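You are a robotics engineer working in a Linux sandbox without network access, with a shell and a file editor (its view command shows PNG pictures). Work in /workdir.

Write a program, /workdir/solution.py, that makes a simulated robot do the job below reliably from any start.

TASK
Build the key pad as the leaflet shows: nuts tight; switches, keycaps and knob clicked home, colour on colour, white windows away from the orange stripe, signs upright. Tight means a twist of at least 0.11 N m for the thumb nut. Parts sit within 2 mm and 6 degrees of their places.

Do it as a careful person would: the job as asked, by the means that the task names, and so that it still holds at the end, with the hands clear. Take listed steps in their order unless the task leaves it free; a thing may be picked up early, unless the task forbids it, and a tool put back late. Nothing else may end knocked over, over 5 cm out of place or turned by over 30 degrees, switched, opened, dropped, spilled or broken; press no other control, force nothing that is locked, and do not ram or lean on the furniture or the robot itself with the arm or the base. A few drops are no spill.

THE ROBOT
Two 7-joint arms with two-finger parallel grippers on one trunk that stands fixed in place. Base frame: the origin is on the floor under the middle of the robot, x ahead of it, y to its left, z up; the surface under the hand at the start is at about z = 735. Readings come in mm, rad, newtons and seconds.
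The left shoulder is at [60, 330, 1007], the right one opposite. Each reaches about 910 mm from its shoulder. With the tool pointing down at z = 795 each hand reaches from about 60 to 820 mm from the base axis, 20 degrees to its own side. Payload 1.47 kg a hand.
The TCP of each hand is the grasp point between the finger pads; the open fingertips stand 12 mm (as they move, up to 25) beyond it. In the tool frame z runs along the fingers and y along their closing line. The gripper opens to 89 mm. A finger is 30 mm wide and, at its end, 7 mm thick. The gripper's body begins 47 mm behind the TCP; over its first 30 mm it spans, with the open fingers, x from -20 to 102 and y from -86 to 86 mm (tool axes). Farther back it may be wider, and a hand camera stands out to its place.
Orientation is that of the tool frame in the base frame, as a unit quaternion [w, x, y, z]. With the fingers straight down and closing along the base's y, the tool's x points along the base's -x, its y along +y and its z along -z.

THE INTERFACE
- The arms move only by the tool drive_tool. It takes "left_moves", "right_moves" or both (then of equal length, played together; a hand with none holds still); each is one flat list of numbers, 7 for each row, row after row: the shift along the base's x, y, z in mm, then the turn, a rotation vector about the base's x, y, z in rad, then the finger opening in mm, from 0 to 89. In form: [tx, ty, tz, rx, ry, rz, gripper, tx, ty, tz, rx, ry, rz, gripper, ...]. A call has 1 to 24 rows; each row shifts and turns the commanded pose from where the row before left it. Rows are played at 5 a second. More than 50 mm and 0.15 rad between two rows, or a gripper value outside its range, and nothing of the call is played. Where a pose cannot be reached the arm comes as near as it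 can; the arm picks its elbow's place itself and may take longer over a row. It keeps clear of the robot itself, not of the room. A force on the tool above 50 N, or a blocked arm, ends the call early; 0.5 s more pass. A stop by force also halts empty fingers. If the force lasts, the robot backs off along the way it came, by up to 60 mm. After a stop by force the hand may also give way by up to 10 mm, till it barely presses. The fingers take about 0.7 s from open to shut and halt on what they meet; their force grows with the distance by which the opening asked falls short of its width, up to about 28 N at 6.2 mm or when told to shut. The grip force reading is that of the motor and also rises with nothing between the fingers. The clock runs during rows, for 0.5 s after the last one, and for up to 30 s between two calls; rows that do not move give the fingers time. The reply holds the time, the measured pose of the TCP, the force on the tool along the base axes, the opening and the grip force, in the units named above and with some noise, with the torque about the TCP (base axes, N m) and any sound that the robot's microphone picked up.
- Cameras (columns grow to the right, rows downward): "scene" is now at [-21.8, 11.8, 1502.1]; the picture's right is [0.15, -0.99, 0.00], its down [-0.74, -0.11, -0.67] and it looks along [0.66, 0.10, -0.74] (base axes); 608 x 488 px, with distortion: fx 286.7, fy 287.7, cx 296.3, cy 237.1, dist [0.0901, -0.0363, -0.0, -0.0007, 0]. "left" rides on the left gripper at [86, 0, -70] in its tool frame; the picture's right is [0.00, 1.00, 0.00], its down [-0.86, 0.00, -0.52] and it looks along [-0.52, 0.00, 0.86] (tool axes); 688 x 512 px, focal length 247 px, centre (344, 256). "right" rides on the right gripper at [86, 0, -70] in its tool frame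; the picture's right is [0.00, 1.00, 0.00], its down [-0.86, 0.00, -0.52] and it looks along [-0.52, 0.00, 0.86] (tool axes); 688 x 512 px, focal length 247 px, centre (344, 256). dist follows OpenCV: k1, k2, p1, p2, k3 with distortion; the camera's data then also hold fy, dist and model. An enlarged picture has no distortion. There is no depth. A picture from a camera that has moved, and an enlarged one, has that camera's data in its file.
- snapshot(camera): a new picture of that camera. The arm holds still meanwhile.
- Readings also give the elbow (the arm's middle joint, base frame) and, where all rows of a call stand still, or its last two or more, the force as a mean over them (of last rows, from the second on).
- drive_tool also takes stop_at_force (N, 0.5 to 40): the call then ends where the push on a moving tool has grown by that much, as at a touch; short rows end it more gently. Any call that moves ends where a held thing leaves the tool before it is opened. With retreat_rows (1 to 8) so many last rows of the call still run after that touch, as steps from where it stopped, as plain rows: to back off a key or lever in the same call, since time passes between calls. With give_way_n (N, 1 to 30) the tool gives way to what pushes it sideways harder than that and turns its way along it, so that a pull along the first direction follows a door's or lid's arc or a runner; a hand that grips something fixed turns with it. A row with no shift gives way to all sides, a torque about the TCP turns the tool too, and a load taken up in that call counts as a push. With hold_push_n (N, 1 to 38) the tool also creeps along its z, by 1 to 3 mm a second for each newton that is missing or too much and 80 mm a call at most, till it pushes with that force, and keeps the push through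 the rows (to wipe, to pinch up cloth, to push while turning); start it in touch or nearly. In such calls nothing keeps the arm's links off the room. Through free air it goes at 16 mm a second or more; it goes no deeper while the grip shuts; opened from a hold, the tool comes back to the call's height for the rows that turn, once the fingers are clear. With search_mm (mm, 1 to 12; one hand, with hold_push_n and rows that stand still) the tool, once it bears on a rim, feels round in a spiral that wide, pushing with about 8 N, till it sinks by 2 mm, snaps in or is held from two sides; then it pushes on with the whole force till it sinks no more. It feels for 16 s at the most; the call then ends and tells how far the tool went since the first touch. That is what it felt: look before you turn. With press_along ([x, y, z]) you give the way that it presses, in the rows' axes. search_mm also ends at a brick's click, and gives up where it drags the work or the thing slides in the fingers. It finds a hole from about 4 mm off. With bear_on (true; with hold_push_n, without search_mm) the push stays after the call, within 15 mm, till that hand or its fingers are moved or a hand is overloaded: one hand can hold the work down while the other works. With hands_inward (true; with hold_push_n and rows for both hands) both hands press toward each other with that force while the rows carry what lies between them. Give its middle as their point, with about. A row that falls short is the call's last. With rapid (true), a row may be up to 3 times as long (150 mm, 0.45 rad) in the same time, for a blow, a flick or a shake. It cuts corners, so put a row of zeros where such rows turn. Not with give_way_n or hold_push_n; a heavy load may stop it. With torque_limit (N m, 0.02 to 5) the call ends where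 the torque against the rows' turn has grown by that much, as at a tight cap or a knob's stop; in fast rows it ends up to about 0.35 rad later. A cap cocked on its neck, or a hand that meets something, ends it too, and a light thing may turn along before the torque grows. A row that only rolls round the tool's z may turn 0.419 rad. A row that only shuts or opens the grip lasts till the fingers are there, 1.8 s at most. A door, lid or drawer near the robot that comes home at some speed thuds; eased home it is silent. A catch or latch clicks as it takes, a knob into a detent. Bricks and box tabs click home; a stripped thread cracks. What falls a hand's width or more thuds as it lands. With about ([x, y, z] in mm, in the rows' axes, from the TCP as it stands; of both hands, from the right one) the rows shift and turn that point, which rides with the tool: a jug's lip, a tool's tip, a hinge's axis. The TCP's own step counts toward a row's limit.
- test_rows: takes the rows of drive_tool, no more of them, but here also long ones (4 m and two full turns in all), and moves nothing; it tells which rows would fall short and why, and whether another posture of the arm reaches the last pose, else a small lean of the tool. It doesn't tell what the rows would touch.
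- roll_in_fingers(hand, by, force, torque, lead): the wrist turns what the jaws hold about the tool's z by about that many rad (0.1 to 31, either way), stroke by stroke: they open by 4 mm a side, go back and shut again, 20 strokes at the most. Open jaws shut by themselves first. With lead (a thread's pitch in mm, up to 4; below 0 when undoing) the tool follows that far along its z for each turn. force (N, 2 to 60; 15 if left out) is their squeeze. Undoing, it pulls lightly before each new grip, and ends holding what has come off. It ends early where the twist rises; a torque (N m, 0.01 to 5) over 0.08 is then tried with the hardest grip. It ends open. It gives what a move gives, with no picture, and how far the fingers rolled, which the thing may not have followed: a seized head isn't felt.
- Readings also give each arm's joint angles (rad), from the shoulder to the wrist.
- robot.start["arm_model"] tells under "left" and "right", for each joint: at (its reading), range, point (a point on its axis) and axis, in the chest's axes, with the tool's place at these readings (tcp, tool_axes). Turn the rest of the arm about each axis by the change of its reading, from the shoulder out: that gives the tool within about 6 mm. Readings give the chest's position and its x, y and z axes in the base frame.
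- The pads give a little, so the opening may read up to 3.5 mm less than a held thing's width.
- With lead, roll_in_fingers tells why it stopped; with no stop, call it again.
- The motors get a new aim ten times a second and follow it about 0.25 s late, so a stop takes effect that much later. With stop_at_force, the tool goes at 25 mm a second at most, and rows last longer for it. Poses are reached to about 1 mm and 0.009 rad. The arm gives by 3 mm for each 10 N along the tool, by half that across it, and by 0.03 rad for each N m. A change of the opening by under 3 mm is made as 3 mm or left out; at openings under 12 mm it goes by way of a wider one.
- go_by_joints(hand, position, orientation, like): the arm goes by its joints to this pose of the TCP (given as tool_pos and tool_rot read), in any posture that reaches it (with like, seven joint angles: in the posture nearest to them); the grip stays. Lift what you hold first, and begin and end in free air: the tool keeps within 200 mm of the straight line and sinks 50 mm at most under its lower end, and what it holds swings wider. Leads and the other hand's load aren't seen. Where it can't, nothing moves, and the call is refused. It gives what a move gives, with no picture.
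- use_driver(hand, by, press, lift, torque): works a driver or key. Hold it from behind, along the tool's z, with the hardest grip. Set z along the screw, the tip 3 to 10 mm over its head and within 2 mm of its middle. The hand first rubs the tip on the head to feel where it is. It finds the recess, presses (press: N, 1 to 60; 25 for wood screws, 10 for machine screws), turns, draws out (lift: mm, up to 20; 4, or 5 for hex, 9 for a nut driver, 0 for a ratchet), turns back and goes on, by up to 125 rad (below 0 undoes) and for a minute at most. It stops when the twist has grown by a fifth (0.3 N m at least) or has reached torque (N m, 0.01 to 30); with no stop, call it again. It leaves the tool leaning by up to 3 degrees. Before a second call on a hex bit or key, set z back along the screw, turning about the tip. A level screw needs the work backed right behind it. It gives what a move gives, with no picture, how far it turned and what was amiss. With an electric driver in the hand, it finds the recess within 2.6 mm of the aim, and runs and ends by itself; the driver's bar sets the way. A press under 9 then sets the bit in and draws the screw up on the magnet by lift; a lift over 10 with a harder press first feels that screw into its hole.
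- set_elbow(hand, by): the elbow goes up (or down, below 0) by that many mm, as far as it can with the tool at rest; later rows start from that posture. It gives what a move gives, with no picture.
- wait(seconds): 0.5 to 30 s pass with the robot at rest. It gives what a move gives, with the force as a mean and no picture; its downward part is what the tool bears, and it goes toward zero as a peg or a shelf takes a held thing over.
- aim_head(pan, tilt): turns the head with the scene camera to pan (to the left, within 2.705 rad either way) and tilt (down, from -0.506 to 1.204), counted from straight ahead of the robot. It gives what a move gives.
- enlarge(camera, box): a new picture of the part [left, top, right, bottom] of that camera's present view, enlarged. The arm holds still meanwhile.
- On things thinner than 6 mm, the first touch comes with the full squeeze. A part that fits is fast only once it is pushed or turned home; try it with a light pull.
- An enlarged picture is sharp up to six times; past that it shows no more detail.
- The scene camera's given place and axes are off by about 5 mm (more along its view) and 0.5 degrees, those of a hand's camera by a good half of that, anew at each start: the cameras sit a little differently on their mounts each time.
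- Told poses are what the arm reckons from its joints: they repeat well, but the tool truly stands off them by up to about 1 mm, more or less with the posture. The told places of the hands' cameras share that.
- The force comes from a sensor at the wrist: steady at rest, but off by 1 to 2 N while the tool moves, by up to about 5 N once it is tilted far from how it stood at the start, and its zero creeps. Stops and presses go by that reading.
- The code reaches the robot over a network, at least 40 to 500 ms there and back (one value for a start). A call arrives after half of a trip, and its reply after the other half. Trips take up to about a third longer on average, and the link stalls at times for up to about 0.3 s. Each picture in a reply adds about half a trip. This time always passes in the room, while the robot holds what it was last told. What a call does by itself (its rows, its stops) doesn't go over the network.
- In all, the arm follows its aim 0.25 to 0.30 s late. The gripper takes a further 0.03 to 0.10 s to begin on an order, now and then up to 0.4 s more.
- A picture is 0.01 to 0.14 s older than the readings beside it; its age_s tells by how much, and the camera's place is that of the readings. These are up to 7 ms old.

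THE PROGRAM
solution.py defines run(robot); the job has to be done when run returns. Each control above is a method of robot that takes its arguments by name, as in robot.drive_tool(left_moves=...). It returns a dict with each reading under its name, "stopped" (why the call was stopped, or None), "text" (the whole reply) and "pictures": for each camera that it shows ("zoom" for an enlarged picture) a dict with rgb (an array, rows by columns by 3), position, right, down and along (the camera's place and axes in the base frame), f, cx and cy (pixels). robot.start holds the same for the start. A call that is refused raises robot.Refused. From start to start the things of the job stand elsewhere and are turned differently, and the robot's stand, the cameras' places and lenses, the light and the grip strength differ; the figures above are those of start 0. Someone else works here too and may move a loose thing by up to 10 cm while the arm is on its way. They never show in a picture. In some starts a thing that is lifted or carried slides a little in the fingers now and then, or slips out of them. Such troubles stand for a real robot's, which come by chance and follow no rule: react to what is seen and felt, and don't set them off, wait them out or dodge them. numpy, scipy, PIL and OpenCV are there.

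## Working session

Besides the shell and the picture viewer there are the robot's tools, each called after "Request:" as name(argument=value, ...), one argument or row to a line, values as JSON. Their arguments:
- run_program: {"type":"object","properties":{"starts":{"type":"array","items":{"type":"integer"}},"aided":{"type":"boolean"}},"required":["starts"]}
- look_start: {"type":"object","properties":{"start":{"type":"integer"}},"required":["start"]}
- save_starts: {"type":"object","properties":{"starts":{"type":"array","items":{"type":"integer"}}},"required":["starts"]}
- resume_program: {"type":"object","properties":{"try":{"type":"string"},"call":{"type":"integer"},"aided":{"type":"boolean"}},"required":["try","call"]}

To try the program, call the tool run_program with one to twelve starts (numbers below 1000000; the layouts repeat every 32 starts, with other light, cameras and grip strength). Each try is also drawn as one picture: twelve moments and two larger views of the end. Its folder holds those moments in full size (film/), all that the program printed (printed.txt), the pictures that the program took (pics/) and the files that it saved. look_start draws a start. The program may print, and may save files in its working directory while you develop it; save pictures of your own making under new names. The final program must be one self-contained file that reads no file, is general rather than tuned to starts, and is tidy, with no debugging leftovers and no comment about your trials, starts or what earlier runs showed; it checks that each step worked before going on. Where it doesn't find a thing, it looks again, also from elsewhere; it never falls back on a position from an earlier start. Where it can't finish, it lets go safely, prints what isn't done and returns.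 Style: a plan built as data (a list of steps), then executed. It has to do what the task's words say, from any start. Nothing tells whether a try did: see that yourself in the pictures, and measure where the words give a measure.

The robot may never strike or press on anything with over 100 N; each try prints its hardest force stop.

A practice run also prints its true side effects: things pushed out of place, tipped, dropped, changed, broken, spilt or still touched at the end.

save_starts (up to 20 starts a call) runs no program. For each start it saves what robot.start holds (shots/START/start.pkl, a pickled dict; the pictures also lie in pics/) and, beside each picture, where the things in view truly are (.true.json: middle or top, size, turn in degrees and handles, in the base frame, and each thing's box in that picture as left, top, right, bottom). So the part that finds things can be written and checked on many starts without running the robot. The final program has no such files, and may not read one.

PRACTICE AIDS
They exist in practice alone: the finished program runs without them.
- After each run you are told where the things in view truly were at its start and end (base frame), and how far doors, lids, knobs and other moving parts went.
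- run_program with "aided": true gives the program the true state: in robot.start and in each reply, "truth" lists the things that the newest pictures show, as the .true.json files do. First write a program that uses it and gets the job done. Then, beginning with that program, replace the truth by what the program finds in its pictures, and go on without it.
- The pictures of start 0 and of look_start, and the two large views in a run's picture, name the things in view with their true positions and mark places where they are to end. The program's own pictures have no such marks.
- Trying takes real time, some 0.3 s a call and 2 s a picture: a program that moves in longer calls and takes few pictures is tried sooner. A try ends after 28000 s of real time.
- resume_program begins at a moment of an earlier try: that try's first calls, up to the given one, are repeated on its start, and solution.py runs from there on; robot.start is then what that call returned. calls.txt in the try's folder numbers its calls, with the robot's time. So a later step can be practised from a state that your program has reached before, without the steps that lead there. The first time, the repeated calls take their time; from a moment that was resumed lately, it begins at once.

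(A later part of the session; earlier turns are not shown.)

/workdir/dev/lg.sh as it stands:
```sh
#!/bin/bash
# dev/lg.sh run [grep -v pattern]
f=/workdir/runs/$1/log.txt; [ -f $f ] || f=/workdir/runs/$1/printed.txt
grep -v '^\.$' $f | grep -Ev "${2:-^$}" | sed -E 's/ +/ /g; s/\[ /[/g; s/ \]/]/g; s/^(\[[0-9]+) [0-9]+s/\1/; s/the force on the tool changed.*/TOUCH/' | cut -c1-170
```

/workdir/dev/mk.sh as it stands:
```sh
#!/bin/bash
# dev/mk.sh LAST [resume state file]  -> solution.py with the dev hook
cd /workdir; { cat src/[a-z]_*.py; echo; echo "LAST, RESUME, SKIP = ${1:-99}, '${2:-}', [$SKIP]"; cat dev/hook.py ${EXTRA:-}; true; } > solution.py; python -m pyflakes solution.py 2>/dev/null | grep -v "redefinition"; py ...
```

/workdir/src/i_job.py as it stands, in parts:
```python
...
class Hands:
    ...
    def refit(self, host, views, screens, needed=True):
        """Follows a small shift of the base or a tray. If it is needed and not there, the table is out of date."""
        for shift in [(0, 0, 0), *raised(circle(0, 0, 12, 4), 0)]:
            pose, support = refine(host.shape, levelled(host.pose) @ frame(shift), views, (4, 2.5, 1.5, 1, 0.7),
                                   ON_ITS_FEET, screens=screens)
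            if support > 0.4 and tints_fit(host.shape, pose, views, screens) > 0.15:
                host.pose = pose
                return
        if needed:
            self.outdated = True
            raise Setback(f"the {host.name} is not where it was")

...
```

```bash
cd /workdir && cat dev/hook.py dev/core.py
```

```text
# ================================================================ DEV HOOK
import os, pickle, time, traceback
np.set_printoptions(precision=1, suppress=True, linewidth=200)
class _D: call = 0; t = 0.0; truth = {}; t0 = time.time(); cpu = time.process_time(); step = 0; looks = {}
_print = print
def log(*a):
    with open('log.txt', 'a') as f: _print(f'[{_D.call}]', *a, file=f)
def print(*a): log('!!', *a)
def _ps(T): return 'None' if T is None else f'{T[:3,3]} t{tilt_of(T):.0f} y{yaw_of(T):.0f}'
class _Robot:
    def __init__(s, r): s.r, s.start, s.Refused = r, r.start, r.Refused
    def __getattr__(s, n):
        def f(**k):
            _D.call += 1
            try: o = getattr(s.r, n)(**k)
            except s.r.Refused as e: log('REFUSED', n, str(e)[:200]); raise
            _D.t = o.get('time_s', _D.t)
            for t in o.get('truth', []): _D.truth.setdefault(_D.call, []).append(t)
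            if o.get('stopped') or o.get('heard') or 'hold_push_n' in k or n == 'roll_in_fingers':
                a = k.get('hand') or ('left' if 'left_moves' in k else 'right')
                log('  ', n[:5], {q: v for q, v in k.items() if 'moves' not in q and q != 'hand'}, o.get(a + '_tool_pos'), 'F', o.get(a + '_wrist_force'), 'w', o.get(a + '_gripper_width'), 'HEARD ' + o['heard'] if o.get('heard') else '', (o.get('stopped') or '')[:62].split('hand): ')[-1], *([l[-130:] for l in o['text'].split('\n') if 'roll' in l or 'search' in l] if n == 'roll_in_fingers' or 'search_mm' in k else []))
            if n == 'test_rows' and 'every row is in reach' not in o: log('   unreachable', o['text'][:140].replace('\n', ' '))
            return o
        return f
def _ov(tag, v, shape, pose, crop, text=''):
    try:
        idx = shape.seen_edges(apply(inverse(pose), v.eye)); X = apply(pose, shape.points[idx]); u = v.project(X)[v.sees(X)]
        im = v.rgb[..., ::-1].copy(); size = 300
        if crop: m = v.project(apply(pose, shape.middle)); z = size / 2 / (crop * v.scale(apply(pose, shape.middle)))
        else: m, z = v.size / 2, size / v.size[1]
        im = cv2.warpAffine(im, np.array([[z, 0, size / 2 - z * m[0]], [0, z, size / 2 - z * m[1]]]), (size, size), flags=cv2.INTER_AREA); u = (u - m) * z + size / 2
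        for q in u: cv2.circle(im, tuple((q * 16).astype(int)), 8, (0, 255, 0), -1, cv2.LINE_AA, 4)
        for c, w in (((0, 0, 0), 3), ((0, 255, 255), 1)): cv2.putText(im, f'{getattr(v,"call",0)} {tag} {text}', (3, 13), 0, .42, c, w)
        cv2.imwrite(f'ov/{getattr(v,"call",0):04d}_{tag}.jpg', im)
    except Exception as e: log('ov failed', e)
def _wrap(cls, name):
    def deco(f):
        real = getattr(cls, name); setattr(cls, name, lambda *a, **k: f(real, *a, **k))
    return deco
def _true(thing, calls):
    key = {'base': 'key pad base', 'board': 'circuit board', 'plate': 'switch plate', 'knob': 'volume knob', 'left nut': 'thumb nut', 'right nut': 'thumb nut'}.get(thing.name, thing.name.replace(' switch', ' key switch'))
    c = [t for k in calls for t in _D.truth.get(k, []) if t['name'] == key]
    if not c or thing.pose is None: return ''
    t = min(c, key=lambda t: norm(thing.middle - t['centre']))
    return f"| err {thing.middle - t['centre']} true t{t['tilt']} y{t['yaw']}"
@_wrap(Arm, 'look')
def _(real, s, *a):
    v = real(s, *a); v.call = _D.call
    _D.looks[v.call] = dict(arm=s.name, pose=v.pose, f=v.f, centre=v.centre, balance=v.balance, width=s.width, mount=s.mount, load=s.load and s.load.name, grip=s.grip)
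    return v
@_wrap(Finder, 'search')
def _(real, s, thing, *a):
    _D.fit = f = real(s, thing, *a); _D.views = s.views; _D.swell = getattr(refine, 'swell', 0); return f
@_wrap(Hands, 'survey')
def _(real, s):
    real(s); log('survey; missing', [t.name for t in s.things.values() if t.pose is None])
@_wrap(Hands, 'locate')
def _(real, s, arm, thing):
    old = thing.middle
    try: real(s, arm, thing)
    finally:
        if hasattr(_D, 'fit') and hasattr(_D.views[0], 'call'):
            f = _D.fit
            off = np.array(s.offset(thing)) if thing.place is not None and thing.pose is not None else None
            log(f'locate {thing.name} {arm.name[0]} s{f.score:.2f}', 'known' if f.turn_known else 'TURN?', _ps(f.pose), 'moved', apply(f.pose, thing.shape.middle) - old if f.pose is not None else '', f'OFFSET {off}' if off is not None and off[0] < 8 else '', _true(thing, [v.call for v in _D.views]))
            for v in _D.views:
                if f.pose is not None: _ov('loc', v, thing.shape, f.pose, 28 if thing.shape.fine else 100, f'{thing.name} {f.score:.2f}')
@_wrap(Hands, 'choose_grasp')
def _(real, s, arm, thing, offers):
    g, way = real(s, arm, thing, offers); gr = inverse(g.tool) @ thing.pose
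    log(f'  grasp worth {g.worth:.0f} w{g.width:.0f}+{g.opening - g.width:.0f} lean {angle(g.tool[:3, 2], -UP):.0f} rel {angle(gr[:3, 2], -UP):.0f} at {gr[:3, 3]} strain {arm.strain(g.tool):.2f} roll {arm.roll(g.tool):.0f} way {len(way)}')
    return g, way
_refine = refine
def refine(shape, pose, views, reaches, *a, **k):
    out, sup = _refine(shape, pose, views, reaches, *a, **k)
    if reaches == (3, 2, 1.2, 0.8):
        log(f'  hover e{sup:.2f} shift', apply(out, shape.middle) - apply(pose, shape.middle)); _ov('hov', views[0], shape, out, 28 if shape.fine else 100, f'{sup:.2f}')
    _D.support = sup
    return out, sup
_tints = tints_fit
def tints_fit(*a):
    _D.tints = _tints(*a); return _D.tints
@_wrap(Hands, 'refit')
def _(real, s, thing, views, screens, *a):
    old = thing.pose; _D.tints = -9
    try: real(s, thing, views, screens, *a)
    finally:
        if len(views) == 1 or thing is s.base or thing.pose is old: log(f'    refit {thing.name} e{_D.support:.2f} c{_D.tints:.2f}', 'NO' if thing.pose is old else thing.pose[:3, 3] - old[:3, 3], f'dyaw {yaw_of(thing.pose) - yaw_of(old):.1f} z {thing.pose[2, 3]:.1f}')
        if len(views) == 1 or thing.pose is old: _ov('host', views[0], thing.shape, thing.pose, 0, f'{_D.support:.2f}')
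@_wrap(Finder, 'settle')
def _(real, s, *a, **k):
    f = real(s, *a, **k); pass
    if len(a) > 3: _D.first = f
    return f
@_wrap(Finder, 'fit')
def _(real, s, *a):
    _D.best = real(s, *a); return _D.best
@_wrap(Hands, 'in_hand')
def _(real, s, arm, view):
    old = arm.grip; g = real(s, arm, view); t = arm.load; m = t.shape.middle
    log(f'    in hand w{arm.width} s{_D.first.score:.2f}/{_D.best.score:.2f}', 'known' if _D.first.turn_known else 'turn?', 'SLID' if arm.grip is not old else 'PRIOR' if g is old else '', apply(g, m) - apply(old, m), np.degrees(rotvec(g[:3, :3] @ old[:3, :3].T)))
    _ov('hand', view, t.shape, view.pose @ inverse(arm.mount) @ g, 22 if t.shape.fine else 0, f'{_D.first.score:.2f}')
    return g
@_wrap(Hands, 'line_up')
def _(real, s, arm, goal, aim):
    g = real(s, arm, goal, aim); _D.grip = g; log('  lined up', (inverse(goal.pose) @ arm.pose @ g)[:3, 3], f'rise {goal.rise:.1f}'); return g
@_wrap(Hands, 'lower')
def _(real, s, arm, goal):
    _D.grip = arm.grip; real(s, arm, goal)
    log('  lowered on', goal.host.name if goal.host else 'table ' + _ps(goal.pose), (inverse(goal.pose) @ arm.pose @ _D.grip)[:3, 3])
@_wrap(Builder, 'attend')
def _(real, s, thing):
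    pickle.dump(dict(call=_D.call, step=_D.step, things={n: (t.pose, t.turn_known) for n, t in s.things.items()}, arms=[(a.mount, a.balance) for a in s.arms], home=s.home, fastened=[t.name for t in s.fastened]), open(f'state/{_D.call}.pkl', 'wb'))
    log(f'-- state (cpu {time.process_time() - _D.cpu:.0f} real {time.time() - _D.t0:.0f})')
    return real(s, thing)
def run(robot):
    os.makedirs('ov', exist_ok=True); os.makedirs('state', exist_ok=True); robot = _Robot(robot); first = 0
    if RESUME:
        S = pickle.load(open(RESUME, 'rb')); _D.call = S['call']; robot.start = dict(robot.start, **robot.wait(seconds=.5))
    b = Builder(robot)
    if RESUME:
        first, b.home, b.outdated = S['step'], S['home'], False
        for a, (m, bal) in zip(b.arms, S['arms']): a.mount, a.balance = m, bal
        for _a, n in PLAN:
            if n not in S['things'] and n in b.things: t = b.things.pop(n); b.base.shape.add(t.shape, t.place).done()
        for n, (p, k) in S['things'].items(): b.things[n].pose, b.things[n].turn_known = p, k
        b.fastened = {b.things[n] for n in S['fastened'] if n in b.things}
    try:
        for _D.step in range(first, min(LAST, len(PLAN))):
            if _D.step in SKIP: continue
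            log('==== STEP', _D.step, PLAN[_D.step][1])
            if not b.carry_out(*PLAN[_D.step]): log('FAILED at', PLAN[_D.step][1]); break
        else: log('ALL DONE')
        b.finish()
    except Exception: log(traceback.format_exc()); _print('CRASH', traceback.format_exc()[-150:])
    finally:
        pickle.dump(_D.looks, open('looks.pkl', 'wb')); pickle.dump(_D.truth, open('truth.pkl', 'wb'))
        _print(f'end at {_D.t:.0f}s step {_D.step} cpu {time.process_time() - _D.cpu:.0f} real {time.time() - _D.t0:.0f}')
import sys,glob,os,pickle,json,time; sys.path.insert(0,'/workdir/dev')
for _f in sorted(glob.glob('/workdir/src/[a-z]_*.py')): exec(compile(open(_f).read(),_f,'exec'))
from ba import load as _load
np.set_printoptions(precision=2,suppress=True,linewidth=170)
class FakeRobot: start=pickle.load(open('/workdir/shots/0/start.pkl','rb'))
def pic(c): return dict(rgb=c['rgb'],position=c['p'],right=c['R'][:,0],down=c['R'][:,1],along=c['R'][:,2],f=c['f'],cx=c['cx'],cy=c['cy'])
_arms={}
def darm(d,n):
    if (d,n) not in _arms:
        a=Arm(FakeRobot,{'L':'left','R':'right'}[n]); a.width=88.7
        a.calibrate([pic(_load(f'{d}/G{n}89_{k}')) for k in(-1,1)]); a.balance=colour_balance([a.view(pic(_load(f'{d}/{n}00a')))]); _arms[d,n]=a
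    return _arms[d,n]
def dviews(d,pat):
    out=[]
    for f in sorted(glob.glob(f'{d}/{pat}.png')):
        c=_load(f[:-4]); n=os.path.basename(f); a=darm(d,n[0]); a.width=c['tool'][2]; v=a.view(pic(c)); v.name=n[:-4]; out.append(v)
    return out
def spics(d):
    S=pickle.load(open(d+'/survey.pkl','rb'))
    return {n:[dict(p,rgb=cv2.imdecode(p['rgb'],1)) for p in s['pics']] for n,s in S.items()}
def sviews(d):
    out=[]
    for n,pics in spics(d).items():
        a=Arm(FakeRobot,n); a.width=88.7; a.calibrate(pics); out+=[a.view(p) for p in pics]
    return out
PAL=np.array([(0,0,0),(230,230,230),(50,50,50),(128,128,128),(100,140,170),(0,110,110),(0,0,255),(0,120,255),(0,230,230),(0,200,0),(255,0,0),(200,0,150),(200,150,255)],np.uint8)
def labels(v):
    p=v.paints.copy(); p[3]=-100; p[0]=-.6; return PAL[p.argmax(0)]*v.clear[...,None]
def draw(v,shape,pose,crop=None,size=240,text=None,im=None,colour=(0,255,0)):
    idx=shape.seen_edges(apply(inverse(pose),v.eye)); X=apply(pose,shape.points[idx]); u=v.project(X)[v.sees(X)]
    im=v.rgb[...,::-1].copy() if im is None else im
    if crop:
        m=v.project(apply(pose,shape.middle)); r=crop*v.scale(apply(pose,shape.middle)); z=size/2/r
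        im=cv2.warpAffine(im,np.array([[z,0,size/2-z*m[0]],[0,z,size/2-z*m[1]]]),(size,size),flags=cv2.INTER_CUBIC); u=(u-m)*z+size/2
    for q in u: cv2.circle(im,tuple((q*16).astype(int)),9,colour,-1,cv2.LINE_AA,4)
    if text: put(im,text)
    return im
def put(im,text,at=(3,13)): cv2.putText(im,text,at,0,.42,(0,0,0),3); cv2.putText(im,text,at,0,.42,(0,255,255),1)
def sheet(ims,cols,out='/tmp/a.png'):
    ims=list(ims)+[ims[0]*0]*(-len(ims)%cols); cv2.imwrite(out,np.vstack([np.hstack(ims[k:k+cols]) for k in range(0,len(ims),cols)]))
_k=lambda d:int(d.split('start')[1])
DATA=sorted(glob.glob('/workdir/runs/009_*')+glob.glob('/workdir/runs/010_*'),key=_k)
SURV=sorted(glob.glob('/workdir/runs/015_*'),key=_k)
def pose_str(T): return f'{T[:3,3].round(1)} tilt {tilt_of(T):.1f} yaw {yaw_of(T):.1f}'
def rview(d,call):
    """the View of a logged look, by call number (also .info)"""
    d=glob.glob(f'/workdir/runs/{d}')[0] if not d.startswith('/') else d
    L=pickle.load(open(d+'/looks.pkl','rb')); files=sorted(glob.glob(d+'/pics/*_zoom.png'),key=lambda f:int(os.path.basename(f).split('_')[0]))
    calls=[int(l.split()[0]) for l in open(d+'/calls.txt') if 'enlarge' in l][-len(files):]
    i=L[call]; tool=i['pose']@inverse(i['mount'])
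    v=View(cv2.imread(files[calls.index(call)])[...,::-1].copy(),i['pose'],i['f'],i['centre'],i['balance'],[apply(tool,c) for c in hand_covers(i['width'])]); v.info=i; v.tool=tool; v.call=call
    return v
```

```bash
cd /workdir && sed -i 's/if support > 0.4 and tints_fit(host.shape, pose, views, screens) > 0.15:/if support > 0.45 and tints_fit(host.shape, pose, views, screens) > 0:/' src/i_job.py && SKIP="7,8,9,10,11,14,15,16,17,18" dev/mk.sh 99 && ls runs | tail -5
```

```text
016_start0
017_start0
017_start10
017_start3
017_start8
```

Request:
run_program(
  starts=[0,3,8,10],
  aided=true,
)

```text
start 0: the program ran to its end; ended at 592 s after 409 calls; force stops 0; side effects: none; picture: runs/018_start0/film.png
truly, at the start (base frame, mm): key pad base middle [640.0, 139.0, 752.0], turned -95.0 degrees; circuit board middle [744.0, 372.0, 762.0], turned -97.0 degrees; switch plate middle [716.0, -103.0, 753.0], turned -95.0 degrees; thumb nut middle [762.0, 8.0, 741.0], turned -156.0 degrees; thumb nut middle [554.0, 2.0, 745.0], turned 5.0 degrees; red key switch middle [797.0, 413.0, 748.0], turned -55.0 degrees; red keycap middle [615.0, -59.0, 745.0], turned -22.0 degrees; orange key switch middle [686.0, 448.0, 746.0], turned 70.0 degrees; orange keycap middle [555.0, -135.0, 745.0], turned -95.0 degrees; yellow key switch middle [787.0, 320.0, 749.0], turned 115.0 degrees; yellow keycap middle [563.0, -44.0, 745.0], turned -95.0 degrees; green key switch middle [705.0, 503.0, 743.0], turned 145.0 degrees; green keycap middle [614.0, -102.0, 745.0], turned 87.0 degrees; blue key switch middle [681.0, 372.0, 748.0], turned 89.0 degrees; blue keycap middle [611.0, -25.0, 745.0], turned -95.0 degrees; purple key switch middle [639.0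, 324.0, 754.0], turned -97.0 degrees
truly, at the end (base frame, mm): key pad base middle [420.0, -2.0, 752.0], turned -90.0 degrees; circuit board middle [420.0, -2.0, 766.0], turned -90.0 degrees; switch plate middle [420.0, -2.0, 759.0], turned -90.0 degrees; thumb nut middle [762.0, 8.0, 741.0], turned -156.0 degrees; thumb nut middle [554.0, 2.0, 745.0], turned 5.0 degrees; red keycap middle [615.0, -59.0, 745.0], turned -22.0 degrees; orange key switch middle [686.0, 448.0, 746.0], turned 70.0 degrees; orange keycap middle [555.0, -135.0, 745.0], turned -95.0 degrees; yellow key switch middle [787.0, 320.0, 748.0], turned 115.0 degrees; yellow keycap middle [563.0, -44.0, 745.0], turned -95.0 degrees; green key switch middle [705.0, 503.0, 743.0], turned 145.0 degrees; green keycap middle [614.0, -102.0, 745.0], turned 87.0 degrees; blue key switch middle [681.0, 372.0, 748.0], turned 89.0 degrees; blue keycap middle [610.0, -25.0, 745.0], turned -95.0 degrees; purple key switch middle [639.0, 324.0, 754.0], turned -97.0 degrees; purple keycap middle [575.0, -88.0, 745.0], turned 32.0 degrees
end at 592s step 2 cpu 233 real 1239

start 3: the program ran to its end; ended at 1062 s after 636 calls; force stops 0; side effects: none; picture: runs/018_start3/film.png
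truly, at the start (base frame, mm): key pad base middle [615.0, 252.0, 752.0], turned -88.0 degrees; circuit board middle [693.0, 490.0, 762.0], turned -88.0 degrees; switch plate middle [718.0, 19.0, 753.0], turned -88.0 degrees; thumb nut middle [649.0, 83.0, 745.0], turned -88.0 degrees; thumb nut middle [563.0, 93.0, 745.0], turned -8.0 degrees; red key switch middle [527.0, 463.0, 747.0], turned -170.0 degrees; red keycap middle [606.0, 39.0, 745.0], turned -88.0 degrees; orange key switch middle [582.0, 575.0, 747.0], turned 28.0 degrees; orange keycap middle [508.0, 14.0, 741.0], turned 17.0 degrees; yellow key switch middle [528.0, 401.0, 747.0], turned 16.0 degrees; yellow keycap middle [559.0, 61.0, 745.0], turned -88.0 degrees; green key switch middle [739.0, 543.0, 746.0], turned -127.0 degrees; green keycap middle [545.0, -25.0, 745.0], turned 94.0 degrees; blue key switch middle [491.0, 569.0, 742.0], turned 12.0 degrees; blue keycap middle [600.0, 98.0, 745.0], turned -57.0 degrees; purple key switch middle [597.0, 426.0, 754.0], turned -88.0 degrees
truly, at the end (base frame, mm): key pad base middle [400.0, -60.0, 752.0], turned -90.0 degrees; circuit board middle [461.0, 240.0, 746.0], turned -45.0 degrees; switch plate middle [718.0, 19.0, 753.0], turned -88.0 degrees; thumb nut middle [649.0, 83.0, 745.0], turned -88.0 degrees; thumb nut middle [563.0, 93.0, 745.0], turned -8.0 degrees; red key switch middle [527.0, 463.0, 747.0], turned -170.0 degrees; red keycap middle [606.0, 39.0, 745.0], turned -88.0 degrees; orange key switch middle [582.0, 575.0, 747.0], turned 28.0 degrees; orange keycap middle [508.0, 14.0, 741.0], turned 17.0 degrees; yellow key switch middle [528.0, 401.0, 747.0], turned 16.0 degrees; yellow keycap middle [559.0, 61.0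, 745.0], turned -88.0 degrees; green keycap middle [545.0, -25.0, 745.0], turned 94.0 degrees; blue key switch middle [491.0, 569.0, 742.0], turned 12.0 degrees; blue keycap middle [600.0, 98.0, 745.0], turned -57.0 degrees; purple key switch middle [597.0, 426.0, 754.0], turned -88.0 degrees; purple keycap middle [560.0, 15.0, 745.0], turned -88.0 degrees
end at 1062s step 1 cpu 205 real 1717

start 8: the program ran to its end; ended at 890 s after 697 calls; force stops 0; side effects: none; picture: runs/018_start8/film.png
truly, at the start (base frame, mm): key pad base middle [631.0, 138.0, 752.0], turned -95.0 degrees; circuit board middle [755.0, 463.0, 758.0], turned 127.0 degrees; switch plate middle [709.0, -105.0, 753.0], turned -95.0 degrees; thumb nut middle [710.0, 11.0, 741.0], turned 171.0 degrees; thumb nut middle [643.0, -84.0, 745.0], turned -95.0 degrees; red key switch middle [577.0, 290.0, 749.0], turned -38.0 degrees; red keycap middle [599.0, -72.0, 745.0], turned -95.0 degrees; orange key switch middle [771.0, 353.0, 746.0], turned 161.0 degrees; orange keycap middle [538.0, -152.0, 745.0], turned 161.0 degrees; yellow key switch middle [640.0, 393.0, 754.0], turned -95.0 degrees; yellow keycap middle [537.0, -14.0, 745.0], turned -89.0 degrees; green key switch middle [743.0, 347.0, 748.0], turned -28.0 degrees; green keycap middle [577.0, -151.0, 745.0], turned 124.0 degrees; blue key switch middle [613.0, 505.0, 743.0], turned 41.0 degrees; blue keycap middle [603.0, -27.0, 745.0], turned -95.0 degrees; purple key switch middle [633.0, 313.0, 754.0], turned -95.0 degrees
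truly, at the end (base frame, mm): key pad base middle [400.0, 0.0, 752.0], turned -90.0 degrees; circuit board middle [400.0, 240.0, 746.0], turned -75.0 degrees; switch plate middle [709.0, -105.0, 753.0], turned -95.0 degrees; thumb nut middle [710.0, 11.0, 741.0], turned 171.0 degrees; thumb nut middle [643.0, -84.0, 745.0], turned -95.0 degrees; red key switch middle [577.0, 290.0, 749.0], turned -38.0 degrees; red keycap middle [599.0, -72.0, 745.0], turned -95.0 degrees; orange keycap middle [538.0, -152.0, 745.0], turned 161.0 degrees; yellow key switch middle [640.0, 393.0, 754.0], turned -95.0 degrees; yellow keycap middle [537.0, -14.0, 745.0], turned -89.0 degrees; green keycap middle [577.0, -151.0, 745.0], turned 124.0 degrees; blue key switch middle [613.0, 505.0, 743.0], turned 41.0 degrees; blue keycap middle [603.0, -27.0, 745.0], turned -95.0 degrees; purple key switch middle [633.0, 313.0, 754.0], turned -95.0 degrees; purple keycap middle [547.0, -66.0, 745.0], turned 169.0 degrees; pink key switch middle [552.0, 466.0, 744.0], turned -140.0 degrees
end at 890s step 1 cpu 220 real 1526

start 10: the program ran to its end; ended at 1372 s after 704 calls; force stops 0; side effects: none; picture: runs/018_start10/film.png
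truly, at the start (base frame, mm): key pad base middle [661.0, 53.0, 752.0], turned -100.0 degrees; circuit board middle [787.0, 270.0, 762.0], turned -100.0 degrees; switch plate middle [714.0, -196.0, 753.0], turned -100.0 degrees; thumb nut middle [576.0, -79.0, 745.0], turned -108.0 degrees; thumb nut middle [647.0, -301.0, 741.0], turned -58.0 degrees; red key switch middle [716.0, 285.0, 748.0], turned -110.0 degrees; red keycap middle [608.0, -153.0, 745.0], turned -100.0 degrees; orange key switch middle [618.0, 272.0, 749.0], turned 56.0 degrees; orange keycap middle [580.0, -233.0, 745.0], turned 111.0 degrees; yellow key switch middle [711.0, 247.0, 746.0], turned -167.0 degrees; yellow keycap middle [567.0, -122.0, 745.0], turned -100.0 degrees; green key switch middle [739.0, 415.0, 742.0], turned -169.0 degrees; green keycap middle [600.0, -198.0, 745.0], turned -100.0 degrees; blue key switch middle [625.0, 310.0, 747.0], turned 154.0 degrees; blue keycap middle [682.0, -5.0, 755.0], turned -150.0 degrees; purple key switch middle [688.0, 377.0, 747.0], turned 157.0 degrees
truly, at the end (base frame, mm): key pad base middle [420.0, -4.0, 752.0], turned -90.0 degrees; circuit board middle [420.0, -4.0, 766.0], turned -91.0 degrees; switch plate middle [420.0, -4.0, 759.0], turned -91.0 degrees; thumb nut middle [421.0, 70.0, 767.0], turned -107.0 degrees; thumb nut middle [420.0, -78.0, 767.0], turned 143.0 degrees; red key switch middle [716.0, 285.0, 748.0], turned -110.0 degrees; red keycap middle [608.0, -153.0, 745.0], turned -100.0 degrees; orange key switch middle [618.0, 272.0, 749.0], turned 56.0 degrees; orange keycap middle [580.0, -233.0, 745.0], turned 111.0 degrees; yellow key switch middle [436.0, 3.0, 763.0], turned -91.0 degrees; yellow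 keycap middle [567.0, -122.0, 745.0], turned -100.0 degrees; green key switch middle [436.0, -16.0, 763.0], turned -91.0 degrees; green keycap middle [436.0, -16.0, 773.0], turned -90.0 degrees; blue key switch middle [624.0, 311.0, 747.0], turned 154.0 degrees; blue keycap middle [441.0, -237.0, 741.0], turned -165.0 degrees; purple key switch middle [688.0, 377.0, 747.0], turned 157.0 degrees
end at 1372s step 12 cpu 260 real 2954
```

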